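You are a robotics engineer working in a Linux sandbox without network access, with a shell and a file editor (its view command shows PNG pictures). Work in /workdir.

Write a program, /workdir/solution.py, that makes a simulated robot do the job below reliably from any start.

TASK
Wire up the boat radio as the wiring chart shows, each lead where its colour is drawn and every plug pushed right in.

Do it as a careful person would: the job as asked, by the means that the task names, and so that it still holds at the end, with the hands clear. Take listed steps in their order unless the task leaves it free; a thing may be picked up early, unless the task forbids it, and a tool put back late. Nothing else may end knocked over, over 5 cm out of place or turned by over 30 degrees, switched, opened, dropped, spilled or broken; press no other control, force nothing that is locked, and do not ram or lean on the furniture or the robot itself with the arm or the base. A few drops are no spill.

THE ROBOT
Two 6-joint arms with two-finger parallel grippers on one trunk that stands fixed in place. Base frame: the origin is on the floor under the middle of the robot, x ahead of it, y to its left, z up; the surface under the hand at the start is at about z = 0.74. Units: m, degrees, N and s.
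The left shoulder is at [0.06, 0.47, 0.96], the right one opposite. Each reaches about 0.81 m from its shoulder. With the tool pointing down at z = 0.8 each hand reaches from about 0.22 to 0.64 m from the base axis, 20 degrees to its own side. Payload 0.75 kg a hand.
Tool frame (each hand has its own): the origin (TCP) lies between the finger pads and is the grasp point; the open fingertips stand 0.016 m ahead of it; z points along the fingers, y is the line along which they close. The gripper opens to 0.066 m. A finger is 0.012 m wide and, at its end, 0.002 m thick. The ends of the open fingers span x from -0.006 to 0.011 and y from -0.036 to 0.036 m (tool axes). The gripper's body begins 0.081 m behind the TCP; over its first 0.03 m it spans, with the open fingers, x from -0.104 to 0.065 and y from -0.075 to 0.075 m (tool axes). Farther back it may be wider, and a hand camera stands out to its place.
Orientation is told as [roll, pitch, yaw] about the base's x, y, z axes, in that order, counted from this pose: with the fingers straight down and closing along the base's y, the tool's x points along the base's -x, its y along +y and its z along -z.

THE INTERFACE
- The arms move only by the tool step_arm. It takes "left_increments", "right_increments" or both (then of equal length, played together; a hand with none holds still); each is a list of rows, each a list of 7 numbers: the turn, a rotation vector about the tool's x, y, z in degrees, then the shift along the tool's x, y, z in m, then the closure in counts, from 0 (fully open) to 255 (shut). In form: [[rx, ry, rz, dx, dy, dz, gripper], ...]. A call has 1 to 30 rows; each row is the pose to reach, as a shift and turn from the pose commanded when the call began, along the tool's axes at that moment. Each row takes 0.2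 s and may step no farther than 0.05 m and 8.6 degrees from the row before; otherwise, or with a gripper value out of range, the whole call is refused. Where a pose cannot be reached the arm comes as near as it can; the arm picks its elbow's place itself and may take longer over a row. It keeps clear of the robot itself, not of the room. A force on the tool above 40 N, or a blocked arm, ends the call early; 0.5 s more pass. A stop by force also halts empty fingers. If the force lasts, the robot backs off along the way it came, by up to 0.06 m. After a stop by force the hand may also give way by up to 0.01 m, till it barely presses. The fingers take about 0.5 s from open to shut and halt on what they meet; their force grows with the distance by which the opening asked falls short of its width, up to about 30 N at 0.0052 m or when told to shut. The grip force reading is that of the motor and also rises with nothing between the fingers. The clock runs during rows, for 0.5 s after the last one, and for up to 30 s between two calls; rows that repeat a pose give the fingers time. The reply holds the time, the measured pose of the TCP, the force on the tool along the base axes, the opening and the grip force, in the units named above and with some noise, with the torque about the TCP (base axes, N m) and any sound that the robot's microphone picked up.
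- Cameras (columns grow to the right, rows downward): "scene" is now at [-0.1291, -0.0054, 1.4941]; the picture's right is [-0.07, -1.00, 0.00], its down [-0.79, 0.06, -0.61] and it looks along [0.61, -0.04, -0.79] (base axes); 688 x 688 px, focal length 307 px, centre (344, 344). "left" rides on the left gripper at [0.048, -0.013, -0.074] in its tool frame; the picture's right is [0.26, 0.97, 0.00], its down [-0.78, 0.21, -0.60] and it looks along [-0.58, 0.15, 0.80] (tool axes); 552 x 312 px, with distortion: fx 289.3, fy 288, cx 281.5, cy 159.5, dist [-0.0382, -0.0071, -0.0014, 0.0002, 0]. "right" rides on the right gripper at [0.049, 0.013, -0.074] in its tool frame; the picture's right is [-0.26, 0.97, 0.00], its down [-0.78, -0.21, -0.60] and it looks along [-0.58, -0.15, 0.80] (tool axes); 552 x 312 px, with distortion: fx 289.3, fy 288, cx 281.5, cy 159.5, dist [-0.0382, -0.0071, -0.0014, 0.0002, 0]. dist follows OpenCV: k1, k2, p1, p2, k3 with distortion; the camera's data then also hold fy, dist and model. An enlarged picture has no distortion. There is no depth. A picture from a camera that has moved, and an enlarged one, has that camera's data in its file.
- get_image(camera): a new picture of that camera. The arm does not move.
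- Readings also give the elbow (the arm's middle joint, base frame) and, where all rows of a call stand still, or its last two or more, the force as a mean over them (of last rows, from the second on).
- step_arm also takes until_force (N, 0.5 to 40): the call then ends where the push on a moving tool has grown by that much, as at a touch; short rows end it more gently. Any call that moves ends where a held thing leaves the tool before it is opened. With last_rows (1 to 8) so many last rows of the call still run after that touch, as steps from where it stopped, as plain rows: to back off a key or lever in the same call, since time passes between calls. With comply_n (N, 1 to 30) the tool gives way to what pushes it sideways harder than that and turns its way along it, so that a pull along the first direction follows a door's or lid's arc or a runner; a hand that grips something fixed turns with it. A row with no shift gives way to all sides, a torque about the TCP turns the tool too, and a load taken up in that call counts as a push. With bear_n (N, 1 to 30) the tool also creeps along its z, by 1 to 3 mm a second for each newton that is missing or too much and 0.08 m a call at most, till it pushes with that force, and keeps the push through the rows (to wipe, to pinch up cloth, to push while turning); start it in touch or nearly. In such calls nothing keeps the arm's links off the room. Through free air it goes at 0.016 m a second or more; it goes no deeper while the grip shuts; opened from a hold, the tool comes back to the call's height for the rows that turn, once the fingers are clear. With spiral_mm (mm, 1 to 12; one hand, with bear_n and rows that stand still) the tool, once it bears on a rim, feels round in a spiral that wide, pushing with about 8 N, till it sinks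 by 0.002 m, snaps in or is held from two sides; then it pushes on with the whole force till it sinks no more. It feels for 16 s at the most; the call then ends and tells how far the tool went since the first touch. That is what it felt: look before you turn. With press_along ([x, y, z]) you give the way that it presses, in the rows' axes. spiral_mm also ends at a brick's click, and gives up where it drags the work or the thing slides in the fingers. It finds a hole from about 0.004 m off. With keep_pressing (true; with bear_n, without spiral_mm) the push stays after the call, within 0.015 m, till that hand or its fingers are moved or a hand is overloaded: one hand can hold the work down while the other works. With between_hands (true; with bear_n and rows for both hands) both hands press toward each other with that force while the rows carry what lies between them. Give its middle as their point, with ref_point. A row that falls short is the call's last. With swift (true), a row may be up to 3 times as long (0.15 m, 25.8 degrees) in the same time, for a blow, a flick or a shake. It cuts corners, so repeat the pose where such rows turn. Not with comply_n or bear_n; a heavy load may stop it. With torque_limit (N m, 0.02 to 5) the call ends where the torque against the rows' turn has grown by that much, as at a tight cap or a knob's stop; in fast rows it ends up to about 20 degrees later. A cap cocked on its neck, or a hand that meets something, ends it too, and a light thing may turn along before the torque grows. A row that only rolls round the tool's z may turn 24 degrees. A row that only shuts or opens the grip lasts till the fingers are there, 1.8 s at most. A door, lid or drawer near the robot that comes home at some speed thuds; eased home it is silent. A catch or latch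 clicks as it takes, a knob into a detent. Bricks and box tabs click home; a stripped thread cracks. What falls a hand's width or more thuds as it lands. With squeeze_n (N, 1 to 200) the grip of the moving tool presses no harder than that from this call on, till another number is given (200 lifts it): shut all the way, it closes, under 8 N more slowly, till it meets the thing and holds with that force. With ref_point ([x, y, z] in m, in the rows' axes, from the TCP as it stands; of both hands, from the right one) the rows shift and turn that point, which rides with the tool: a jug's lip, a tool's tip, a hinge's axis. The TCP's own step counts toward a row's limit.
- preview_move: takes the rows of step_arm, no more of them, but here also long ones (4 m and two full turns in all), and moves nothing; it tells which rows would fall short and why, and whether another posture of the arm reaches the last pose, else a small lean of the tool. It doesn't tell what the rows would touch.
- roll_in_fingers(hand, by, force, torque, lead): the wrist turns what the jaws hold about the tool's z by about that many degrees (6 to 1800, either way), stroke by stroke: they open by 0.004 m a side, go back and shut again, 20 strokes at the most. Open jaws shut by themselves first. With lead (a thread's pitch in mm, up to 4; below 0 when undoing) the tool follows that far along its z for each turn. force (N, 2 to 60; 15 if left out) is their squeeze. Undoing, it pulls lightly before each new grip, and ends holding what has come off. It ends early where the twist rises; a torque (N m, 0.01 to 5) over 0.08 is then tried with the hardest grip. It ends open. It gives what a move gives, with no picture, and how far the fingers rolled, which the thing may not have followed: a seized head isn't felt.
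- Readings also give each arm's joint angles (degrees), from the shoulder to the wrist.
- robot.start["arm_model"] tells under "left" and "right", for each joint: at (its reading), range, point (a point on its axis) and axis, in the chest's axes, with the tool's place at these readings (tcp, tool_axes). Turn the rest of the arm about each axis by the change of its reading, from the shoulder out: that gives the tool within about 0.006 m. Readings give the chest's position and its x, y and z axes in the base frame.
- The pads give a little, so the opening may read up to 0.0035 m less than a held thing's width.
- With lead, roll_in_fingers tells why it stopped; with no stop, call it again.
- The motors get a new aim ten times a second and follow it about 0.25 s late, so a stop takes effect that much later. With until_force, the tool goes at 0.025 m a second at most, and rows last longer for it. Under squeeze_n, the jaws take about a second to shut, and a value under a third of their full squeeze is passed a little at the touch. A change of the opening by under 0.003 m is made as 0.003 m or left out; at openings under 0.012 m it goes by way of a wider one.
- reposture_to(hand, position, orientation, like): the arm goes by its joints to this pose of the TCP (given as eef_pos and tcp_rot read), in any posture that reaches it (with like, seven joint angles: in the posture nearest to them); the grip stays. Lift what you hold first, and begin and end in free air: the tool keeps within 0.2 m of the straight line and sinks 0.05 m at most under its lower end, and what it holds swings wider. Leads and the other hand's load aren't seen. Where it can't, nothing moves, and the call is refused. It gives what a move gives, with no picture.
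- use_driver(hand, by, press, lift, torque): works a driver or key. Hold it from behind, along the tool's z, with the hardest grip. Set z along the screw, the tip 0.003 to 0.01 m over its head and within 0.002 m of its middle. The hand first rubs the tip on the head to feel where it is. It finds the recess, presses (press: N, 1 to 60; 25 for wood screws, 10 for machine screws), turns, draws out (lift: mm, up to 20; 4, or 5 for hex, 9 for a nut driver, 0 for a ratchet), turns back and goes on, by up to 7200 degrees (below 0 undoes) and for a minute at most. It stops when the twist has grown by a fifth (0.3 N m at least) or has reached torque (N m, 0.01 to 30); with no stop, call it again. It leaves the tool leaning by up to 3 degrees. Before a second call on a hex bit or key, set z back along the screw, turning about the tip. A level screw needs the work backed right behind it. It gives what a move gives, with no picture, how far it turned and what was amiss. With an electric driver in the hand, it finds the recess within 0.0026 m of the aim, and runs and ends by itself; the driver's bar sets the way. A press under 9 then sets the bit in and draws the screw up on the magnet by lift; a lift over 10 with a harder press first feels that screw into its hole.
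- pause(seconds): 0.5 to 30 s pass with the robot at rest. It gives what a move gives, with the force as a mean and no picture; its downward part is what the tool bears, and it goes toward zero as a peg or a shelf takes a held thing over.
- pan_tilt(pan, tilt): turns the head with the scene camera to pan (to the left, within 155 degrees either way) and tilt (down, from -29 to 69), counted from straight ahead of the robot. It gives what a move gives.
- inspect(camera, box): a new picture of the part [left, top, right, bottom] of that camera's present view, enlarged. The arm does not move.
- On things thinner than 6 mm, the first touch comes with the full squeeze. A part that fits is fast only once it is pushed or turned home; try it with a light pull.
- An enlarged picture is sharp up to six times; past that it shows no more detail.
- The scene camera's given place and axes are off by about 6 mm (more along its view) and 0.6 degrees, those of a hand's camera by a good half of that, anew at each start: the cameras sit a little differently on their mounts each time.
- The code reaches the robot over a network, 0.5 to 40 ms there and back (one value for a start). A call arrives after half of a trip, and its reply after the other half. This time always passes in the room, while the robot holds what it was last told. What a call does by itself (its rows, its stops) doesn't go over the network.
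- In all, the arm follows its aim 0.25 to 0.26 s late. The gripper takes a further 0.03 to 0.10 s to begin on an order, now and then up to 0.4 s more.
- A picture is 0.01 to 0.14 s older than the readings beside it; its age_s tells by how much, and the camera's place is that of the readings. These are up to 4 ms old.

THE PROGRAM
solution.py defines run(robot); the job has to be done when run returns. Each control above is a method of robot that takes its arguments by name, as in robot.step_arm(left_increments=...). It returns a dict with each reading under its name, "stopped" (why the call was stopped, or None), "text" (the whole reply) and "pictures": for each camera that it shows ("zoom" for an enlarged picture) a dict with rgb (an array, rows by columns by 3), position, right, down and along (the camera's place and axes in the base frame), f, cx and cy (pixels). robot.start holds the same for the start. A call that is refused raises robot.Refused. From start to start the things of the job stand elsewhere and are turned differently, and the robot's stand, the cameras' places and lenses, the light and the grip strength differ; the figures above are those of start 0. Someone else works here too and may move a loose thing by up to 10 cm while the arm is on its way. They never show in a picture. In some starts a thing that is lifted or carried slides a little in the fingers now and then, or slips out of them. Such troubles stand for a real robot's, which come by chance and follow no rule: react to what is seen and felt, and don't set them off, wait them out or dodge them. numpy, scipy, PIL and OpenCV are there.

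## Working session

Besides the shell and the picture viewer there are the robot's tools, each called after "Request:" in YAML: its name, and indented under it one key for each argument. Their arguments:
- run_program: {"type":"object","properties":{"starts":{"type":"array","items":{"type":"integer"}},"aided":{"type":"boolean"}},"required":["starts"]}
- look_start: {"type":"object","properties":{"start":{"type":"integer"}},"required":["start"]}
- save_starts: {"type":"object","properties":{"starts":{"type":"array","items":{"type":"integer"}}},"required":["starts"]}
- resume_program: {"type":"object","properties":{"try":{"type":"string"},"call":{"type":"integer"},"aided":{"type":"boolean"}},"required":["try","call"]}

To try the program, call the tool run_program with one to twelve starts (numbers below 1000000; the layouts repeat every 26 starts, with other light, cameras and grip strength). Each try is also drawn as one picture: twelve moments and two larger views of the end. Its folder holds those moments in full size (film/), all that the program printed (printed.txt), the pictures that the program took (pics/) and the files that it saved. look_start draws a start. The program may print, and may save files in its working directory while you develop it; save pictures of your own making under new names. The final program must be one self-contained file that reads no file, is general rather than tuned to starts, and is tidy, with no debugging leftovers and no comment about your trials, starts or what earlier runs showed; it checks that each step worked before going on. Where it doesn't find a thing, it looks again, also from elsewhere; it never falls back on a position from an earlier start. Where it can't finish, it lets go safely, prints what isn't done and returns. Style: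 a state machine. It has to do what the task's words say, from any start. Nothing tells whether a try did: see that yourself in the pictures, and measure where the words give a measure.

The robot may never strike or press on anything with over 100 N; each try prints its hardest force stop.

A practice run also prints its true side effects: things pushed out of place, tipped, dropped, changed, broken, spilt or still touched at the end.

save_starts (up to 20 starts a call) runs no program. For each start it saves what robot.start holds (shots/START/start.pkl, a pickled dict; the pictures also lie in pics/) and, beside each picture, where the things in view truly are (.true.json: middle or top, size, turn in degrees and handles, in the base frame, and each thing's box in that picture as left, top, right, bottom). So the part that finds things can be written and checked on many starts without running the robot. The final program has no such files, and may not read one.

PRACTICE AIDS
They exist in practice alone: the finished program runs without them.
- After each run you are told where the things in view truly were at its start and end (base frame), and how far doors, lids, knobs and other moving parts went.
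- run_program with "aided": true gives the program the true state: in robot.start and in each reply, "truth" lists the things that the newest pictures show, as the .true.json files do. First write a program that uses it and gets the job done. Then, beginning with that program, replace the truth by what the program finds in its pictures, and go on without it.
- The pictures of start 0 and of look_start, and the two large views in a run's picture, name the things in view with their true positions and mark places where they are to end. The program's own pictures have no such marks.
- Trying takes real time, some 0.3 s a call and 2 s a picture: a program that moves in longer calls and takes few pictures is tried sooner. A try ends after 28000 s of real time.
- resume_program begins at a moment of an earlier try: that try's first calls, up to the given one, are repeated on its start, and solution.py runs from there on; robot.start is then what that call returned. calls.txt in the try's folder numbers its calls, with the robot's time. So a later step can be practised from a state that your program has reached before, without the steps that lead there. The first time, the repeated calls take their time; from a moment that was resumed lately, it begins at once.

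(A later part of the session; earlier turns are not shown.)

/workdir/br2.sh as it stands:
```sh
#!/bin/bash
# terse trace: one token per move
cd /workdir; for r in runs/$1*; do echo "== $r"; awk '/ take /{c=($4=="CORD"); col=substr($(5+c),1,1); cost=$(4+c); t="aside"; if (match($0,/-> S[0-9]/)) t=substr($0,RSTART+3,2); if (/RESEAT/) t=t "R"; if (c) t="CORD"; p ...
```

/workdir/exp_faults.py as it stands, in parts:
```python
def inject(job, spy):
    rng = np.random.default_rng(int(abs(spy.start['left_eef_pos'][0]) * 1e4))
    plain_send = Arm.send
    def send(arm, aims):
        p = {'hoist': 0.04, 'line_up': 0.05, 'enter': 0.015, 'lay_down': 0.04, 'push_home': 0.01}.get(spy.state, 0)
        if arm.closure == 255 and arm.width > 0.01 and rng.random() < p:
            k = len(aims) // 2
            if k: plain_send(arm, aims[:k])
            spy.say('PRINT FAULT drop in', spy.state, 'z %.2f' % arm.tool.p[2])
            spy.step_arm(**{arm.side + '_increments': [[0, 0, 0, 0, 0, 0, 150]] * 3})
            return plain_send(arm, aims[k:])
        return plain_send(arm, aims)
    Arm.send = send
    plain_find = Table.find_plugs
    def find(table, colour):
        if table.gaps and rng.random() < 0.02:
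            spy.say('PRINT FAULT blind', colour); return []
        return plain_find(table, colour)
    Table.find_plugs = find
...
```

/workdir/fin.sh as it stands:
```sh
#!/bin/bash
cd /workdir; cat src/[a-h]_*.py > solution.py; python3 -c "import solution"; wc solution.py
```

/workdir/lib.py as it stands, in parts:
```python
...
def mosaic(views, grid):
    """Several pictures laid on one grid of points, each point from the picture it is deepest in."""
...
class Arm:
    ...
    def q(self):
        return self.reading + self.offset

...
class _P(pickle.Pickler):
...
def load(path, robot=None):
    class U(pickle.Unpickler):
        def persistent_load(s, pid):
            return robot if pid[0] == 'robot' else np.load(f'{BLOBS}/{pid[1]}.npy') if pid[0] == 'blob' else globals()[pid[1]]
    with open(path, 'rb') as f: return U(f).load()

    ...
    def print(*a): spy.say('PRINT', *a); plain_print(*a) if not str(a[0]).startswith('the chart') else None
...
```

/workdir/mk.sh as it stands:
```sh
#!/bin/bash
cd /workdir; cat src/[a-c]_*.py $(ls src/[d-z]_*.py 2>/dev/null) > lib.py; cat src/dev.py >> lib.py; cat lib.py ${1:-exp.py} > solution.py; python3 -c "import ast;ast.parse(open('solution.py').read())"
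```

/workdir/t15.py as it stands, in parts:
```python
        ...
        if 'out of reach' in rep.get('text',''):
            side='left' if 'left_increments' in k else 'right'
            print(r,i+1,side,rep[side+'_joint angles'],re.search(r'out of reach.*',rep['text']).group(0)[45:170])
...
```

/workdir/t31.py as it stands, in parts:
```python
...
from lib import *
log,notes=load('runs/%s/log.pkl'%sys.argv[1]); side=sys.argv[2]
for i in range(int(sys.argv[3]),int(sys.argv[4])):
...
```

Request:
run_program:
  starts: [60002,60029,60056,60083,60110,60137,60164,60191,60218,60245,60272,60299]

```text
start 60002: the program ran to its end; ended at 1085 s after 672 calls; force stops 0; side effects: none; picture: runs/045_start60002/film.png
truly, at the start (base frame, m): yellow radio lead middle [0.326, -0.034, 0.744]; yellow radio plug middle [0.43, 0.023, 0.748], turned -83.0 degrees; yellow radio plug middle [0.44, -0.073, 0.748], turned -86.0 degrees; red radio lead middle [0.252, -0.035, 0.743]; red radio plug middle [0.34, 0.047, 0.748], turned -70.0 degrees; red radio plug middle [0.372, -0.044, 0.748], turned -70.0 degrees; green radio lead middle [0.273, 0.212, 0.743]; green radio plug middle [0.354, 0.301, 0.748], turned -66.0 degrees; green radio plug middle [0.393, 0.213, 0.748], turned -66.0 degrees; white radio lead middle [0.319, -0.382, 0.743]; white radio plug middle [0.429, -0.334, 0.748], turned -90.0 degrees; white radio plug middle [0.429, -0.43, 0.748], turned -90.0 degrees; blue radio lead middle [0.25, -0.11, 0.746]; blue radio plug middle [0.368, -0.127, 0.748], turned -126.0 degrees; blue radio plug middle [0.315, -0.211, 0.748], turned -118.0 degrees
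truly, at the end (base frame, m): yellow radio lead middle [0.398, 0.244, 0.771]; yellow radio plug middle [0.505, 0.19, 0.78], turned -90.0 degrees; yellow radio plug middle [0.505, 0.295, 0.78], turned 90.0 degrees; red radio lead middle [0.397, 0.075, 0.764]; red radio plug middle [0.505, 0.028, 0.78], turned 90.0 degrees; red radio plug middle [0.505, 0.12, 0.78], turned 90.0 degrees; green radio lead middle [0.406, -0.125, 0.759]; green radio plug middle [0.505, -0.024, 0.78], turned -90.0 degrees; green radio plug middle [0.505, -0.225, 0.78], turned -90.0 degrees; white radio lead middle [0.414, -0.2, 0.768]; white radio plug middle [0.505, -0.325, 0.78], turned 90.0 degrees; white radio plug middle [0.505, -0.076, 0.78], turned -90.0 degrees; blue radio lead middle [0.43, -0.274, 0.762]; blue radio plug middle [0.505, -0.128, 0.78], turned -90.0 degrees; blue radio plug middle [0.505, -0.42, 0.78], turned -90.0 degrees
the chart shows, from left to right: yellow, yellow, red, red, green, white, blue, green, white, blue
done: all ten plugs are right in

start 60029: the program ran to its end; ended at 1160 s after 734 calls; force stops 1, the hardest at 40 N; side effects: none; picture: runs/045_start60029/film.png
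truly, at the start (base frame, m): yellow radio lead middle [0.284, -0.04, 0.744]; yellow radio plug middle [0.392, 0.009, 0.748], turned -89.0 degrees; yellow radio plug middle [0.396, -0.089, 0.748], turned -90.0 degrees; red radio lead middle [0.275, 0.148, 0.744]; red radio plug middle [0.397, 0.155, 0.748], turned -111.0 degrees; red radio plug middle [0.359, 0.065, 0.748], turned -110.0 degrees; green radio lead middle [0.343, 0.224, 0.743]; green radio plug middle [0.416, 0.324, 0.748], turned -58.0 degrees; green radio plug middle [0.458, 0.237, 0.748], turned -59.0 degrees; white radio lead middle [0.264, -0.308, 0.743]; white radio plug middle [0.349, -0.223, 0.748], turned -69.0 degrees; white radio plug middle [0.384, -0.312, 0.748], turned -69.0 degrees; blue radio lead middle [0.299, -0.041, 0.744]; blue radio plug middle [0.419, -0.046, 0.748], turned -117.0 degrees; blue radio plug middle [0.376, -0.133, 0.748], turned -115.0 degrees
truly, at the end (base frame, m): yellow radio lead middle [0.398, 0.242, 0.76]; yellow radio plug middle [0.505, 0.295, 0.78], turned -90.0 degrees; yellow radio plug middle [0.505, 0.19, 0.78], turned -90.0 degrees; red radio lead middle [0.4, 0.065, 0.765]; red radio plug middle [0.505, 0.12, 0.78], turned -90.0 degrees; red radio plug middle [0.505, 0.028, 0.78], turned -90.0 degrees; green radio lead middle [0.406, -0.124, 0.762]; green radio plug middle [0.505, -0.225, 0.78], turned 90.0 degrees; green radio plug middle [0.505, -0.024, 0.78], turned 90.0 degrees; white radio lead middle [0.415, -0.206, 0.777]; white radio plug middle [0.505, -0.325, 0.78], turned 90.0 degrees; white radio plug middle [0.505, -0.076, 0.78], turned -90.0 degrees; blue radio lead middle [0.427, -0.273, 0.77]; blue radio plug middle [0.505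, -0.128, 0.78], turned -90.0 degrees; blue radio plug middle [0.505, -0.42, 0.78], turned -90.0 degrees
the chart shows, from left to right: yellow, yellow, red, red, green, white, blue, green, white, blue
hoist: the left arm was stopped: stopped in row 9 (left hand): the force on the tool passed its limit at 40 N (the readings are from after the stop); the commanded pose is now the measured one
done: all ten plugs are right in

start 60056: the program ran to its end; ended at 1252 s after 773 calls; force stops 0; side effects: none; picture: runs/045_start60056/film.png
truly, at the start (base frame, m): yellow radio lead middle [0.334, -0.152, 0.743]; yellow radio plug middle [0.444, -0.105, 0.748], turned -90.0 degrees; yellow radio plug middle [0.443, -0.201, 0.748], turned -90.0 degrees; red radio lead middle [0.293, 0.112, 0.743]; red radio plug middle [0.395, 0.175, 0.748], turned -82.0 degrees; red radio plug middle [0.408, 0.08, 0.748], turned -82.0 degrees; green radio lead middle [0.292, 0.292, 0.743]; green radio plug middle [0.404, 0.334, 0.748], turned -93.0 degrees; green radio plug middle [0.399, 0.239, 0.748], turned -93.0 degrees; white radio lead middle [0.359, -0.433, 0.743]; white radio plug middle [0.441, -0.346, 0.748], turned -67.0 degrees; white radio plug middle [0.479, -0.435, 0.748], turned -67.0 degrees; blue radio lead middle [0.273, -0.242, 0.744]; blue radio plug middle [0.377, -0.177, 0.748], turned -82.0 degrees; blue radio plug middle [0.387, -0.276, 0.748], turned -82.0 degrees
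truly, at the end (base frame, m): yellow radio lead middle [0.399, 0.252, 0.77]; yellow radio plug middle [0.505, 0.19, 0.78], turned -90.0 degrees; yellow radio plug middle [0.505, 0.295, 0.78], turned 90.0 degrees; red radio lead middle [0.405, 0.07, 0.773]; red radio plug middle [0.505, 0.028, 0.78], turned -90.0 degrees; red radio plug middle [0.505, 0.12, 0.78], turned 79.0 degrees; green radio lead middle [0.407, -0.131, 0.765]; green radio plug middle [0.505, -0.225, 0.78], turned 90.0 degrees; green radio plug middle [0.505, -0.024, 0.78], turned -90.0 degrees; white radio lead middle [0.415, -0.2, 0.762]; white radio plug middle [0.505, -0.076, 0.78], turned -90.0 degrees; white radio plug middle [0.505, -0.325, 0.78], turned -90.0 degrees; blue radio lead middle [0.428, -0.274, 0.766]; blue radio plug middle [0.505, -0.128, 0.78], turned -90.0 degrees; blue radio plug middle [0.505, -0.42, 0.78], turned -90.0 degrees
the chart shows, from left to right: yellow, yellow, red, red, green, white, blue, green, white, blue
done: all ten plugs are right in

start 60083: the program ran to its end; ended at 1039 s after 647 calls; force stops 0; side effects: none; picture: runs/045_start60083/film.png
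truly, at the start (base frame, m): yellow radio lead middle [0.343, 0.203, 0.744]; yellow radio plug middle [0.468, 0.199, 0.748], turned -114.0 degrees; yellow radio plug middle [0.416, 0.114, 0.748], turned -111.0 degrees; red radio lead middle [0.356, 0.216, 0.743]; red radio plug middle [0.464, 0.261, 0.748], turned -94.0 degrees; red radio plug middle [0.466, 0.164, 0.748], turned -90.0 degrees; green radio lead middle [0.308, 0.362, 0.743]; green radio plug middle [0.414, 0.418, 0.748], turned -86.0 degrees; green radio plug middle [0.421, 0.322, 0.748], turned -86.0 degrees; white radio lead middle [0.358, -0.314, 0.743]; white radio plug middle [0.471, -0.273, 0.748], turned -94.0 degrees; white radio plug middle [0.464, -0.369, 0.748], turned -94.0 degrees; blue radio lead middle [0.299, -0.04, 0.743]; blue radio plug middle [0.419, -0.052, 0.748], turned -119.0 degrees; blue radio plug middle [0.372, -0.136, 0.748], turned -119.0 degrees
truly, at the end (base frame, m): yellow radio lead middle [0.398, 0.342, 0.76]; yellow radio plug middle [0.505, 0.395, 0.78], turned -90.0 degrees; yellow radio plug middle [0.505, 0.29, 0.78], turned -90.0 degrees; red radio lead middle [0.402, 0.171, 0.775]; red radio plug middle [0.505, 0.128, 0.78], turned -100.0 degrees; red radio plug middle [0.505, 0.22, 0.78], turned -90.0 degrees; green radio lead middle [0.417, -0.039, 0.771]; green radio plug middle [0.505, -0.125, 0.78], turned 96.0 degrees; green radio plug middle [0.505, 0.076, 0.78], turned -90.0 degrees; white radio lead middle [0.413, -0.095, 0.782]; white radio plug middle [0.505, -0.225, 0.78], turned 90.0 degrees; white radio plug middle [0.505, 0.024, 0.78], turned 90.0 degrees; blue radio lead middle [0.431, -0.177, 0.773]; blue radio plug middle [0.505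, -0.32, 0.78], turned 90.0 degrees; blue radio plug middle [0.505, -0.028, 0.78], turned -90.0 degrees
the chart shows, from left to right: yellow, yellow, red, red, green, white, blue, green, white, blue
done: all ten plugs are right in

start 60110: the program ran to its end; ended at 1102 s after 683 calls; force stops 0; side effects: none; picture: runs/045_start60110/film.png
truly, at the start (base frame, m): yellow radio lead middle [0.29, -0.068, 0.743]; yellow radio plug middle [0.402, -0.024, 0.748], turned -92.0 degrees; yellow radio plug middle [0.398, -0.12, 0.748], turned -92.0 degrees; red radio lead middle [0.275, 0.068, 0.743]; red radio plug middle [0.38, 0.126, 0.748], turned -85.0 degrees; red radio plug middle [0.388, 0.03, 0.748], turned -85.0 degrees; green radio lead middle [0.289, 0.263, 0.743]; green radio plug middle [0.405, 0.295, 0.748], turned -98.0 degrees; green radio plug middle [0.392, 0.2, 0.748], turned -98.0 degrees; white radio lead middle [0.374, -0.354, 0.743]; white radio plug middle [0.489, -0.386, 0.748], turned -129.0 degrees; white radio plug middle [0.429, -0.461, 0.748], turned -129.0 degrees; blue radio lead middle [0.364, -0.18, 0.743]; blue radio plug middle [0.478, -0.141, 0.748], turned -95.0 degrees; blue radio plug middle [0.47, -0.237, 0.748], turned -95.0 degrees
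truly, at the end (base frame, m): yellow radio lead middle [0.398, 0.245, 0.771]; yellow radio plug middle [0.505, 0.19, 0.78], turned -90.0 degrees; yellow radio plug middle [0.505, 0.295, 0.78], turned 90.0 degrees; red radio lead middle [0.397, 0.073, 0.76]; red radio plug middle [0.505, 0.12, 0.78], turned -90.0 degrees; red radio plug middle [0.505, 0.028, 0.78], turned -90.0 degrees; green radio lead middle [0.407, -0.131, 0.767]; green radio plug middle [0.505, -0.024, 0.78], turned 90.0 degrees; green radio plug middle [0.505, -0.225, 0.78], turned -90.0 degrees; white radio lead middle [0.414, -0.201, 0.764]; white radio plug middle [0.505, -0.076, 0.78], turned -90.0 degrees; white radio plug middle [0.505, -0.325, 0.78], turned -90.0 degrees; blue radio lead middle [0.431, -0.276, 0.767]; blue radio plug middle [0.505, -0.42, 0.78], turned 90.0 degrees; blue radio plug middle [0.505, -0.128, 0.78], turned -90.0 degrees
the chart shows, from left to right: yellow, yellow, red, red, green, white, blue, green, white, blue
done: all ten plugs are right in

start 60137: the program ran to its end; ended at 994 s after 625 calls; force stops 0; side effects: none; picture: runs/045_start60137/film.png
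truly, at the start (base frame, m): yellow radio lead middle [0.273, -0.009, 0.743]; yellow radio plug middle [0.392, 0.009, 0.748], turned -105.0 degrees; yellow radio plug middle [0.367, -0.084, 0.748], turned -105.0 degrees; red radio lead middle [0.34, 0.108, 0.743]; red radio plug middle [0.435, 0.181, 0.748], turned -76.0 degrees; red radio plug middle [0.458, 0.088, 0.748], turned -76.0 degrees; green radio lead middle [0.25, 0.254, 0.743]; green radio plug middle [0.354, 0.313, 0.748], turned -84.0 degrees; green radio plug middle [0.364, 0.218, 0.748], turned -84.0 degrees; white radio lead middle [0.367, -0.42, 0.743]; white radio plug middle [0.481, -0.383, 0.748], turned -95.0 degrees; white radio plug middle [0.472, -0.479, 0.748], turned -95.0 degrees; blue radio lead middle [0.279, -0.161, 0.743]; blue radio plug middle [0.397, -0.14, 0.748], turned -104.0 degrees; blue radio plug middle [0.374, -0.234, 0.748], turned -104.0 degrees
truly, at the end (base frame, m): yellow radio lead middle [0.402, 0.247, 0.776]; yellow radio plug middle [0.505, 0.19, 0.78], turned -90.0 degrees; yellow radio plug middle [0.505, 0.295, 0.78], turned 69.0 degrees; red radio lead middle [0.397, 0.08, 0.77]; red radio plug middle [0.505, 0.028, 0.78], turned -89.0 degrees; red radio plug middle [0.505, 0.12, 0.78], turned 90.0 degrees; green radio lead middle [0.406, -0.125, 0.759]; green radio plug middle [0.505, -0.024, 0.78], turned -90.0 degrees; green radio plug middle [0.505, -0.225, 0.78], turned -90.0 degrees; white radio lead middle [0.415, -0.205, 0.772]; white radio plug middle [0.505, -0.076, 0.78], turned 90.0 degrees; white radio plug middle [0.505, -0.325, 0.78], turned -90.0 degrees; blue radio lead middle [0.429, -0.274, 0.763]; blue radio plug middle [0.505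, -0.128, 0.78], turned -90.0 degrees; blue radio plug middle [0.505, -0.42, 0.78], turned -90.0 degrees
the chart shows, from left to right: yellow, yellow, red, red, green, white, blue, green, white, blue
done: all ten plugs are right in

start 60164: the program ran to its end; ended at 986 s after 615 calls; force stops 0; side effects: none; picture: runs/045_start60164/film.png
truly, at the start (base frame, m): yellow radio lead middle [0.357, -0.187, 0.751]; yellow radio plug middle [0.45, -0.119, 0.748], turned -76.0 degrees; yellow radio plug middle [0.473, -0.212, 0.748], turned -76.0 degrees; red radio lead middle [0.321, 0.059, 0.743]; red radio plug middle [0.44, 0.043, 0.748], turned -122.0 degrees; red radio plug middle [0.39, -0.039, 0.748], turned -122.0 degrees; green radio lead middle [0.363, 0.349, 0.743]; green radio plug middle [0.481, 0.373, 0.748], turned -102.0 degrees; green radio plug middle [0.461, 0.279, 0.748], turned -102.0 degrees; white radio lead middle [0.365, -0.393, 0.743]; white radio plug middle [0.485, -0.392, 0.748], turned -113.0 degrees; white radio plug middle [0.448, -0.48, 0.748], turned -113.0 degrees; blue radio lead middle [0.261, -0.165, 0.743]; blue radio plug middle [0.375, -0.128, 0.748], turned -96.0 degrees; blue radio plug middle [0.366, -0.224, 0.748], turned -96.0 degrees
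truly, at the end (base frame, m): yellow radio lead middle [0.4, 0.25, 0.763]; yellow radio plug middle [0.505, 0.295, 0.78], turned -90.0 degrees; yellow radio plug middle [0.505, 0.19, 0.78], turned -90.0 degrees; red radio lead middle [0.402, 0.076, 0.776]; red radio plug middle [0.505, 0.028, 0.78], turned -90.0 degrees; red radio plug middle [0.505, 0.12, 0.78], turned 82.0 degrees; green radio lead middle [0.417, -0.14, 0.769]; green radio plug middle [0.505, -0.225, 0.78], turned 96.0 degrees; green radio plug middle [0.505, -0.024, 0.78], turned -90.0 degrees; white radio lead middle [0.413, -0.195, 0.777]; white radio plug middle [0.505, -0.076, 0.78], turned -90.0 degrees; white radio plug middle [0.505, -0.325, 0.78], turned -90.0 degrees; blue radio lead middle [0.43, -0.274, 0.762]; blue radio plug middle [0.505, -0.128, 0.78], turned -90.0 degrees; blue radio plug middle [0.505, -0.42, 0.78], turned -90.0 degrees
the chart shows, from left to right: yellow, yellow, red, red, green, white, blue, green, white, blue
done: all ten plugs are right in

start 60191: the program ran to its end; ended at 880 s after 558 calls; force stops 0; side effects: none; picture: runs/045_start60191/film.png
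truly, at the start (base frame, m): yellow radio lead middle [0.3, -0.035, 0.744]; yellow radio plug middle [0.418, -0.021, 0.748], turned -107.0 degrees; yellow radio plug middle [0.391, -0.113, 0.748], turned -106.0 degrees; red radio lead middle [0.284, 0.052, 0.743]; red radio plug middle [0.402, 0.033, 0.748], turned -123.0 degrees; red radio plug middle [0.35, -0.048, 0.748], turned -123.0 degrees; green radio lead middle [0.352, 0.154, 0.743]; green radio plug middle [0.435, 0.241, 0.748], turned -67.0 degrees; green radio plug middle [0.472, 0.152, 0.748], turned -67.0 degrees; white radio lead middle [0.247, -0.364, 0.743]; white radio plug middle [0.356, -0.314, 0.748], turned -89.0 degrees; white radio plug middle [0.358, -0.41, 0.748], turned -89.0 degrees; blue radio lead middle [0.332, -0.152, 0.743]; blue radio plug middle [0.453, -0.164, 0.748], turned -121.0 degrees; blue radio plug middle [0.403, -0.246, 0.748], turned -121.0 degrees
truly, at the end (base frame, m): yellow radio lead middle [0.398, 0.246, 0.771]; yellow radio plug middle [0.505, 0.19, 0.78], turned -90.0 degrees; yellow radio plug middle [0.505, 0.295, 0.78], turned 90.0 degrees; red radio lead middle [0.397, 0.074, 0.76]; red radio plug middle [0.505, 0.12, 0.78], turned -90.0 degrees; red radio plug middle [0.505, 0.028, 0.78], turned -90.0 degrees; green radio lead middle [0.406, -0.124, 0.759]; green radio plug middle [0.505, -0.024, 0.78], turned -90.0 degrees; green radio plug middle [0.505, -0.225, 0.78], turned -90.0 degrees; white radio lead middle [0.414, -0.2, 0.763]; white radio plug middle [0.505, -0.076, 0.78], turned -90.0 degrees; white radio plug middle [0.505, -0.325, 0.78], turned -90.0 degrees; blue radio lead middle [0.429, -0.275, 0.763]; blue radio plug middle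 [0.505, -0.128, 0.78], turned -90.0 degrees; blue radio plug middle [0.505, -0.42, 0.78], turned -90.0 degrees
the chart shows, from left to right: yellow, yellow, red, red, green, white, blue, green, white, blue
done: all ten plugs are right in

start 60218: the program ran to its end; ended at 1199 s after 750 calls; force stops 0; side effects: none; picture: runs/045_start60218/film.png
truly, at the start (base frame, m): yellow radio lead middle [0.296, -0.089, 0.745]; yellow radio plug middle [0.367, 0.011, 0.748], turned -62.0 degrees; yellow radio plug middle [0.411, -0.075, 0.748], turned -57.0 degrees; red radio lead middle [0.282, 0.094, 0.743]; red radio plug middle [0.365, 0.181, 0.748], turned -67.0 degrees; red radio plug middle [0.401, 0.092, 0.748], turned -67.0 degrees; green radio lead middle [0.32, 0.238, 0.743]; green radio plug middle [0.416, 0.281, 0.748], turned -78.0 degrees; green radio plug middle [0.436, 0.187, 0.748], turned -78.0 degrees; white radio lead middle [0.261, -0.348, 0.743]; white radio plug middle [0.374, -0.309, 0.748], turned -94.0 degrees; white radio plug middle [0.367, -0.404, 0.748], turned -94.0 degrees; blue radio lead middle [0.34, -0.184, 0.744]; blue radio plug middle [0.464, -0.167, 0.748], turned -101.0 degrees; blue radio plug middle [0.428, -0.253, 0.748], turned -102.0 degrees
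truly, at the end (base frame, m): yellow radio lead middle [0.398, 0.245, 0.771]; yellow radio plug middle [0.505, 0.19, 0.78], turned -90.0 degrees; yellow radio plug middle [0.505, 0.295, 0.78], turned 90.0 degrees; red radio lead middle [0.397, 0.073, 0.76]; red radio plug middle [0.505, 0.12, 0.78], turned -90.0 degrees; red radio plug middle [0.505, 0.028, 0.78], turned -90.0 degrees; green radio lead middle [0.411, -0.121, 0.769]; green radio plug middle [0.505, -0.024, 0.779], turned 90.0 degrees; green radio plug middle [0.505, -0.225, 0.78], turned -90.0 degrees; white radio lead middle [0.415, -0.195, 0.777]; white radio plug middle [0.505, -0.325, 0.78], turned -90.0 degrees; white radio plug middle [0.505, -0.076, 0.78], turned 90.0 degrees; blue radio lead middle [0.43, -0.276, 0.78]; blue radio plug middle [0.505, -0.42, 0.78], turned 90.0 degrees; blue radio plug middle [0.505, -0.128, 0.78], turned -90.0 degrees
the chart shows, from left to right: yellow, yellow, red, red, green, white, blue, green, white, blue
line_up: the blue plug sits badly in the fingers
done: all ten plugs are right in

start 60245: the program ran to its end; ended at 1269 s after 792 calls; force stops 0; side effects: none; picture: runs/045_start60245/film.png
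truly, at the start (base frame, m): yellow radio lead middle [0.353, -0.145, 0.743]; yellow radio plug middle [0.47, -0.118, 0.748], turned -100.0 degrees; yellow radio plug middle [0.452, -0.213, 0.748], turned -101.0 degrees; red radio lead middle [0.285, 0.147, 0.743]; red radio plug middle [0.397, 0.189, 0.748], turned -92.0 degrees; red radio plug middle [0.392, 0.093, 0.748], turned -93.0 degrees; green radio lead middle [0.273, 0.188, 0.744]; green radio plug middle [0.382, 0.236, 0.748], turned -89.0 degrees; green radio plug middle [0.384, 0.14, 0.748], turned -91.0 degrees; white radio lead middle [0.346, -0.371, 0.743]; white radio plug middle [0.465, -0.385, 0.748], turned -120.0 degrees; white radio plug middle [0.417, -0.468, 0.748], turned -120.0 degrees; blue radio lead middle [0.286, -0.209, 0.744]; blue radio plug middle [0.394, -0.157, 0.748], turned -87.0 degrees; blue radio plug middle [0.396, -0.254, 0.748], turned -87.0 degrees; wiring chart middle [0.759, 0.036, 0.948], turned -88.0 degrees
truly, at the end (base frame, m): yellow radio lead middle [0.398, 0.239, 0.763]; yellow radio plug middle [0.505, 0.19, 0.78], turned 90.0 degrees; yellow radio plug middle [0.505, 0.295, 0.78], turned 90.0 degrees; red radio lead middle [0.398, 0.072, 0.772]; red radio plug middle [0.505, 0.028, 0.78], turned -90.0 degrees; red radio plug middle [0.505, 0.12, 0.78], turned 90.0 degrees; green radio lead middle [0.406, -0.126, 0.763]; green radio plug middle [0.505, -0.225, 0.78], turned 90.0 degrees; green radio plug middle [0.505, -0.024, 0.78], turned 90.0 degrees; white radio lead middle [0.417, -0.204, 0.761]; white radio plug middle [0.505, -0.076, 0.78], turned 90.0 degrees; white radio plug middle [0.505, -0.325, 0.78], turned -90.0 degrees; blue radio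 lead middle [0.427, -0.273, 0.771]; blue radio plug middle [0.505, -0.128, 0.78], turned -90.0 degrees; blue radio plug middle [0.505, -0.42, 0.78], turned -90.0 degrees
the chart shows, from left to right: yellow, yellow, red, red, green, white, blue, green, white, blue
done: all ten plugs are right in

start 60272: the program ran to its end; ended at 908 s after 578 calls; force stops 0; side effects: none; picture: runs/045_start60272/film.png
truly, at the start (base frame, m): yellow radio lead middle [0.337, -0.058, 0.743]; yellow radio plug middle [0.453, -0.025, 0.748], turned -98.0 degrees; yellow radio plug middle [0.44, -0.12, 0.748], turned -98.0 degrees; red radio lead middle [0.248, 0.068, 0.743]; red radio plug middle [0.34, 0.145, 0.748], turned -73.0 degrees; red radio plug middle [0.367, 0.053, 0.748], turned -73.0 degrees; green radio lead middle [0.35, 0.287, 0.743]; green radio plug middle [0.468, 0.307, 0.748], turned -104.0 degrees; green radio plug middle [0.445, 0.213, 0.748], turned -104.0 degrees; white radio lead middle [0.297, -0.395, 0.743]; white radio plug middle [0.387, -0.316, 0.748], turned -72.0 degrees; white radio plug middle [0.416, -0.408, 0.748], turned -72.0 degrees; blue radio lead middle [0.339, -0.248, 0.743]; blue radio plug middle [0.423, -0.163, 0.748], turned -69.0 degrees; blue radio plug middle [0.458, -0.253, 0.748], turned -69.0 degrees
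truly, at the end (base frame, m): yellow radio lead middle [0.398, 0.245, 0.771]; yellow radio plug middle [0.505, 0.19, 0.78], turned -90.0 degrees; yellow radio plug middle [0.505, 0.295, 0.78], turned 90.0 degrees; red radio lead middle [0.397, 0.074, 0.76]; red radio plug middle [0.505, 0.12, 0.78], turned -90.0 degrees; red radio plug middle [0.505, 0.028, 0.78], turned -90.0 degrees; green radio lead middle [0.407, -0.132, 0.768]; green radio plug middle [0.505, -0.225, 0.78], turned 90.0 degrees; green radio plug middle [0.505, -0.024, 0.78], turned -90.0 degrees; white radio lead middle [0.415, -0.205, 0.775]; white radio plug middle [0.505, -0.076, 0.78], turned 90.0 degrees; white radio plug middle [0.505, -0.325, 0.78], turned -90.0 degrees; blue radio lead middle [0.43, -0.274, 0.762]; blue radio plug middle [0.505, -0.128, 0.78], turned -90.0 degrees; blue radio plug middle [0.505, -0.42, 0.78], turned -90.0 degrees
the chart shows, from left to right: yellow, yellow, red, red, green, white, blue, green, white, blue
done: all ten plugs are right in

start 60299: the program ran to its end; ended at 1183 s after 738 calls; force stops 0; side effects: none; picture: runs/045_start60299/film.png
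truly, at the start (base frame, m): yellow radio lead middle [0.314, 0.057, 0.743]; yellow radio plug middle [0.417, 0.117, 0.748], turned -84.0 degrees; yellow radio plug middle [0.43, 0.022, 0.748], turned -83.0 degrees; red radio lead middle [0.254, 0.143, 0.744]; red radio plug middle [0.375, 0.158, 0.748], turned -106.0 degrees; red radio plug middle [0.343, 0.066, 0.748], turned -105.0 degrees; green radio lead middle [0.345, 0.351, 0.743]; green radio plug middle [0.465, 0.348, 0.748], turned -116.0 degrees; green radio plug middle [0.423, 0.261, 0.748], turned -115.0 degrees; white radio lead middle [0.277, -0.418, 0.743]; white radio plug middle [0.338, -0.315, 0.748], turned -54.0 degrees; white radio plug middle [0.395, -0.393, 0.748], turned -54.0 degrees; blue radio lead middle [0.357, -0.327, 0.743]; blue radio plug middle [0.418, -0.224, 0.748], turned -54.0 degrees; blue radio plug middle [0.474, -0.302, 0.748], turned -54.0 degrees
truly, at the end (base frame, m): yellow radio lead middle [0.398, 0.246, 0.771]; yellow radio plug middle [0.505, 0.295, 0.78], turned -90.0 degrees; yellow radio plug middle [0.505, 0.19, 0.78], turned 90.0 degrees; red radio lead middle [0.402, 0.076, 0.776]; red radio plug middle [0.505, 0.028, 0.78], turned -90.0 degrees; red radio plug middle [0.505, 0.12, 0.78], turned 55.0 degrees; green radio lead middle [0.406, -0.124, 0.759]; green radio plug middle [0.505, -0.024, 0.78], turned -90.0 degrees; green radio plug middle [0.505, -0.225, 0.78], turned -90.0 degrees; white radio lead middle [0.417, -0.205, 0.769]; white radio plug middle [0.505, -0.325, 0.78], turned 90.0 degrees; white radio plug middle [0.505, -0.076, 0.78], turned -90.0 degrees; blue radio lead middle [0.432, -0.275, 0.779]; blue radio plug middle [0.505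, -0.42, 0.78], turned 90.0 degrees; blue radio plug middle [0.505, -0.128, 0.78], turned -90.0 degrees
the chart shows, from left to right: yellow, yellow, red, red, green, white, blue, green, white, blue
done: all ten plugs are right in
```

```bash
cd /workdir; for r in runs/045_start60029 runs/041_start21; do echo $r; grep -n -i -E "stop|force" $r/calls.txt | head; ls $r/film; done; head -3 runs/045_start60029/calls.txt; ls runs/045_start60218/pics | tail -6; ./br2.sh 044_start47
```

```text
runs/045_start60029
00_0s.png
01_32s.png
02_75s.png
03_134s.png
04_196s.png
05_287s.png
06_398s.png
07_550s.png
08_716s.png
09_882s.png
10_1032s.png
11_1160s.png
runs/041_start21
00_0s.png
01_32s.png
02_75s.png
03_132s.png
04_190s.png
05_270s.png
06_373s.png
07_522s.png
08_683s.png
09_842s.png
10_986s.png
11_1095s.png
1 2.6 s step_arm
2 2.6 s get_image
3 4.8 s step_arm
806_zoom.json
806_zoom.png
807_zoom.json
807_zoom.png
808_zoom.json
808_zoom.png
== runs/044_start47
 !!calibrate: injected calibration failure !!find_sockets: injected row failure 83:waside 106:rS3 147:rS2 186:yaside(8.2)
 gaps 2:0.2 3:0.3 loose yyggwwbb cpu 1.3
```

```bash
cd /workdir && ./mk.sh && python3 -c "
import cv2,numpy as np
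a=cv2.imread('runs/045_start60218/pics/807_zoom.png'); print(a.shape); cv2.imwrite('v/e60218.png',a)"
```

```text
(688, 688, 3)
```

View /workdir/v/e60218.png

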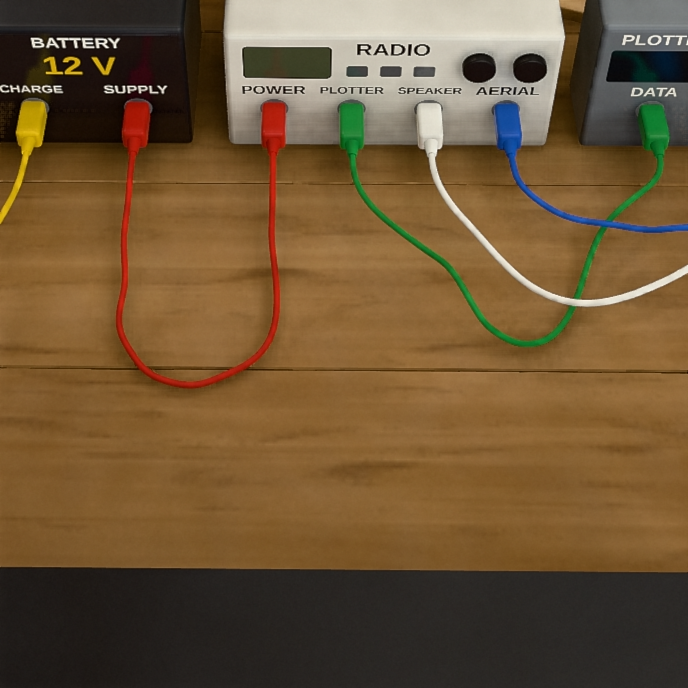

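Request:
run_program:
  starts: [60029,21]

```text
start 60029: the program ran to its end; ended at 1448 s after 910 calls; force stops 3, the hardest at 40 N; side effects: none; picture: runs/046_start60029/film.png
truly, at the start (base frame, m): yellow radio lead middle [0.284, -0.04, 0.744]; yellow radio plug middle [0.392, 0.009, 0.748], turned -89.0 degrees; yellow radio plug middle [0.396, -0.089, 0.748], turned -90.0 degrees; red radio lead middle [0.275, 0.148, 0.744]; red radio plug middle [0.397, 0.155, 0.748], turned -111.0 degrees; red radio plug middle [0.359, 0.065, 0.748], turned -110.0 degrees; green radio lead middle [0.343, 0.224, 0.743]; green radio plug middle [0.416, 0.324, 0.748], turned -58.0 degrees; green radio plug middle [0.458, 0.237, 0.748], turned -59.0 degrees; white radio lead middle [0.264, -0.308, 0.743]; white radio plug middle [0.349, -0.223, 0.748], turned -69.0 degrees; white radio plug middle [0.384, -0.312, 0.748], turned -69.0 degrees; blue radio lead middle [0.299, -0.041, 0.744]; blue radio plug middle [0.419, -0.046, 0.748], turned -117.0 degrees; blue radio plug middle [0.376, -0.133, 0.748], turned -115.0 degrees
truly, at the end (base frame, m): yellow radio lead middle [0.398, 0.243, 0.771]; yellow radio plug middle [0.505, 0.295, 0.78], turned -90.0 degrees; yellow radio plug middle [0.505, 0.19, 0.78], turned 90.0 degrees; red radio lead middle [0.401, 0.055, 0.771]; red radio plug middle [0.505, 0.12, 0.78], turned -90.0 degrees; red radio plug middle [0.505, 0.028, 0.78], turned -90.0 degrees; green radio lead middle [0.406, -0.123, 0.761]; green radio plug middle [0.505, -0.024, 0.78], turned -67.0 degrees; green radio plug middle [0.505, -0.225, 0.78], turned -90.0 degrees; white radio lead middle [0.418, -0.201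, 0.78]; white radio plug middle [0.505, -0.325, 0.78], turned -98.0 degrees; white radio plug middle [0.505, -0.076, 0.78], turned -90.0 degrees; blue radio lead middle [0.43, -0.274, 0.762]; blue radio plug middle [0.505, -0.128, 0.78], turned -90.0 degrees; blue radio plug middle [0.505, -0.42, 0.78], turned -90.0 degrees
hoist: the left arm was stopped: stopped in row 8 (left hand): the force on the tool passed its limit at 40 N (the readings are from after the stop); the commanded pose is now the measured one
hoist: the left arm was stopped: stopped in row 11 (left hand): the force on the tool passed its limit at 40 N (the readings are from after the stop); the commanded pose is now the measured one
hoist: the left arm was stopped: stopped in row 11 (left hand): the force on the tool passed its limit at 40 N (the readings are from after the stop); the commanded pose is now the measured one
take: the yellow plug sits badly in the fingers
done: all ten plugs are right in

start 21: the program ran to its end; ended at 946 s after 581 calls; force stops 0; side effects: none; picture: runs/046_start21/film.png
truly, at the start (base frame, m): yellow radio lead middle [0.284, -0.04, 0.744]; yellow radio plug middle [0.392, 0.009, 0.748], turned -89.0 degrees; yellow radio plug middle [0.396, -0.089, 0.748], turned -90.0 degrees; red radio lead middle [0.275, 0.148, 0.744]; red radio plug middle [0.397, 0.155, 0.748], turned -111.0 degrees; red radio plug middle [0.359, 0.065, 0.748], turned -110.0 degrees; green radio lead middle [0.343, 0.224, 0.743]; green radio plug middle [0.416, 0.324, 0.748], turned -58.0 degrees; green radio plug middle [0.458, 0.237, 0.748], turned -59.0 degrees; white radio lead middle [0.264, -0.308, 0.743]; white radio plug middle [0.349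, -0.223, 0.748], turned -69.0 degrees; white radio plug middle [0.384, -0.312, 0.748], turned -69.0 degrees; blue radio lead middle [0.299, -0.041, 0.744]; blue radio plug middle [0.419, -0.046, 0.748], turned -117.0 degrees; blue radio plug middle [0.376, -0.133, 0.748], turned -115.0 degrees
truly, at the end (base frame, m): yellow radio lead middle [0.398, 0.244, 0.77]; yellow radio plug middle [0.505, 0.295, 0.78], turned -90.0 degrees; yellow radio plug middle [0.505, 0.19, 0.78], turned 90.0 degrees; red radio lead middle [0.397, 0.072, 0.76]; red radio plug middle [0.505, 0.12, 0.78], turned -90.0 degrees; red radio plug middle [0.505, 0.028, 0.78], turned -90.0 degrees; green radio lead middle [0.406, -0.129, 0.768]; green radio plug middle [0.505, -0.024, 0.78], turned 90.0 degrees; green radio plug middle [0.505, -0.225, 0.78], turned -90.0 degrees; white radio lead middle [0.415, -0.205, 0.774]; white radio plug middle [0.505, -0.076, 0.78], turned 90.0 degrees; white radio plug middle [0.505, -0.325, 0.78], turned -90.0 degrees; blue radio lead middle [0.43, -0.274, 0.762]; blue radio plug middle [0.505, -0.128, 0.78], turned -90.0 degrees; blue radio plug middle [0.505, -0.42, 0.78], turned -90.0 degrees
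take: the left arm was stopped: a pose is out of reach
done: all ten plugs are right in
```

```bash
cd /workdir && ./fin.sh; ./br2.sh 046; grep -n -B9 -A3 "STOP" runs/046_start60029/trace.txt | cut -c1-170 | head -70; grep -n -B4 -A3 "STOP" runs/046_start21/trace.txt | cut -c1-170
```

```text
 1882 11747 98162 solution.py
== runs/046_start21
 44:rS3 86:rS2 125:yaside(7.2) 149:waside 173:bS6 213:bS9 249:gaside 272:gS4 314:gS7 350:wS5 391:wS8 431:yS1 !!take: the left arm was stopped: a pose is out of reach 443:yS1 489:yS0 528:yS0R 554:yS1R !!done: all ten plugs are right in
 gaps 0:0.4 1:0.8 2:-0.2 3:0.3 4:0.1 5:0.1 6:0.3 7:0.3 8:-0.4 9:0.2 loose cpu 1.1
== runs/046_start60029
 44:waside 67:baside 92:rS3 135:rS2 173:gaside 196 306.1 SLOW choose 6.1 196:gaside(7.5) 220:yS1 STOP(the force on the tool passed its limit at 40 N () !!hoist: the left arm was stopped: stopped in row 8 (left hand 239:rS3R 268:yS1 STOP(the force on the tool passed its limit at 40 N () !!hoist: the left arm was stopped: stopped in row 11 (left han 290:bS6 334:bS9 374 586.3 SLOW choose 7.0 374:gaside(9.3) 399:gaside(9.6) 422:gS4 465:gS7 503:wS5 547:wS8 600:yS1(10.2) STOP(the force on the tool passed its limit at 40 N () !!hoist: the left arm was stopped: stopped in row 11 (left han 622:yS1(12.9) !!take: the yellow plug sits badly in the fingers 636:yaside(14.0) 659:yS1 721:yS0 759:yS1R 782:rS2R 809:rS3R 834:yS0R 859:gS4R 884:yS0R !!done: all ten plugs are right in
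 gaps 0:0.7 1:0.7 2:0.4 3:0.3 4:0.8 5:-0.2 6:0.2 7:0.3 8:-0.3 9:0.3 loose cpu 1.3
92- 220  351.0   gaps 2:0.4 3:0.5 loose yyggwwbb cpu 1.1
93- 220  351.0 choose 
94- 220  351.0 take 4.5 yellow [0.398 0.014] yaw-4 left lean30 land0.0 -> S1 tail[0.35 0.43]
95- 223  357.8   fit share 0.94 moved [ 1.2 -0.6  0.1] [-0.2  0.2  0.8] w 29.7
96- 227  361.8   fit share 0.67 moved [ 1.7 -0.1  1.2] [ 0.2 -1.2  0.3] w 15.1
97- 227  361.8   fit share 0.72 moved [ 2.  -0.1  0.8] [0.5 1.2 0.3] w 15.1
98- 227  361.8   fit share 0.72 moved [ 2.3 -0.   0.6] [0.4 0.8 0.3] w 15.1
99- 227  361.8 draw_out 
100- 227  361.8 hoist 
101: 229  365.4 STOP stopped in row 8 (left hand): the force on the tool passed its limit at 40 N (the readings are from after the stop); the commanded pose is now the me
102- 229  365.4 PRINT hoist: the left arm was stopped: stopped in row 8 (left hand): the force on the tool passed its limit at 40 N (the readings are from after the stop)
103- 229  365.4 recover 
104- 229  365.4 lay_down 
--
119- 260  411.8 let_go 
120- 263  416.0 survey 
121- 268  421.3   gaps 2:0.3 3:0.4 loose yyggwwbb cpu 1.2
122- 268  421.3 choose 
123- 268  421.3 take 5.9 yellow [0.396 0.009] yaw-8 left lean25 land-0.008 -> S1 tail[0.35 0.43]
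124- 271  428.3   fit share 0.93 moved [ 1.4 -0.4  0.1] [-0.2  0.1  0.4] w 30.0
125- 278  436.3   fit share 1.00 moved [0.5 0.1 0.5] [-0.2 -0.7  0.3] w 14.8
126- 278  436.3 draw_out 
127- 278  436.3 hoist 
128: 280  440.5 STOP stopped in row 11 (left hand): the force on the tool passed its limit at 40 N (the readings are from after the stop); the commanded pose is now the m
129- 280  440.5 PRINT hoist: the left arm was stopped: stopped in row 11 (left hand): the force on the tool passed its limit at 40 N (the readings are from after the stop
130- 280  440.5 recover 
131- 280  440.5 lay_down 
--
303- 592  955.7 let_go 
304- 595  960.3 survey 
305- 600  964.4   gaps 2:0.3 3:1.4 4:0.8 5:0.2 6:0.2 7:0.3 8:-0.0 9:0.3 loose yy cpu 1.1
306- 600  964.4 choose 
307- 600  964.4 take 10.2 yellow [0.396 0.008] yaw2 left lean35 land0.0 -> S1 tail[0.35 0.43]
308- 603  970.9   fit share 0.85 moved [ 1.4 -0.7  0. ] [ 0.1 -0.   0.3] w 30.0
309- 609  977.6   fit share 0.98 moved [0.8 0.2 0.6] [ 0.1 -0.4  0.4] w 14.8
310- 609  977.6 draw_out 
311- 610  979.7 hoist 
312: 612  984.0 STOP stopped in row 11 (left hand): the force on the tool passed its limit at 40 N (the readings are from after the stop); the commanded pose is now the m
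313- 612  984.0 PRINT hoist: the left arm was stopped: stopped in row 11 (left hand): the force on the tool passed its limit at 40 N (the readings are from after the stop
314- 612  984.0 recover 
315- 612  984.0 lay_down 
```

```bash
cd /workdir && python3 - <<'E'
import cv2,numpy as np,glob,os,sys
sys.path.insert(0,'.')
from lib import *
r='runs/046_start60029'
log,notes=load(r+'/log.pkl')
for n in (228,229,279,280,611,612):
    name,k,rep=log[n-1]
    print(n,name,len(k.get('left_increments',[])),rep['left_eef_pos'],rep['left_contact_force'],rep['left_joint angles'])
s=[x for x in notes if x['kind']=='survey']
ims=[]
for n in (173,196,220,239,290,600):
    x=[q for q in s if q['n']==n][0]
    ys,xs=np.meshgrid(np.arange(0.42,-0.22,-0.001),np.arange(0.53,0.2,-0.001))
    im=mosaic(x['views'],np.stack([xs,ys,np.full_like(xs,0.748)],-1))[0][...,::-1].copy()
    cv2.putText(im,str(n),(5,320),0,0.8,(255,255,255),2); ims.append(im)
cv2.imwrite('v/h21.png',np.vstack([np.hstack(ims[i:i+2]) for i in (0,2,4)]))
E
```

```text
228 step_arm 5 [0.3958, 0.0067, 0.8223] [3.8, -4.6, -6.0] [63.4, 43.7, 0.0, 75.1, -37.1, 50.7, 78.4]
229 step_arm 22 [0.4153, 0.0102, 0.8513] [-1.7, 5.5, -0.9] [62.0, 40.3, 0.0, 77.2, -41.0, 48.0, 72.0]
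279 step_arm 5 [0.3862, 0.0037, 0.8222] [0.9, -1.4, -4.8] [62.5, 43.3, 0.0, 73.7, -28.2, 51.6, 65.6]
280 step_arm 22 [0.418, -0.0099, 0.9114] [-0.9, 3.3, -2.6] [62.2, 35.1, 0.0, 76.0, -40.3, 45.9, 62.3]
611 step_arm 5 [0.43, 0.0029, 0.8234] [5.6, -9.8, -3.3] [61.9, 48.5, 0.0, 67.2, -40.9, 54.3, 80.8]
612 step_arm 22 [0.4052, 0.0115, 0.9147] [1.3, -0.1, -2.2] [65.9, 35.7, 0.0, 76.1, -49.1, 57.8, 75.5]
```

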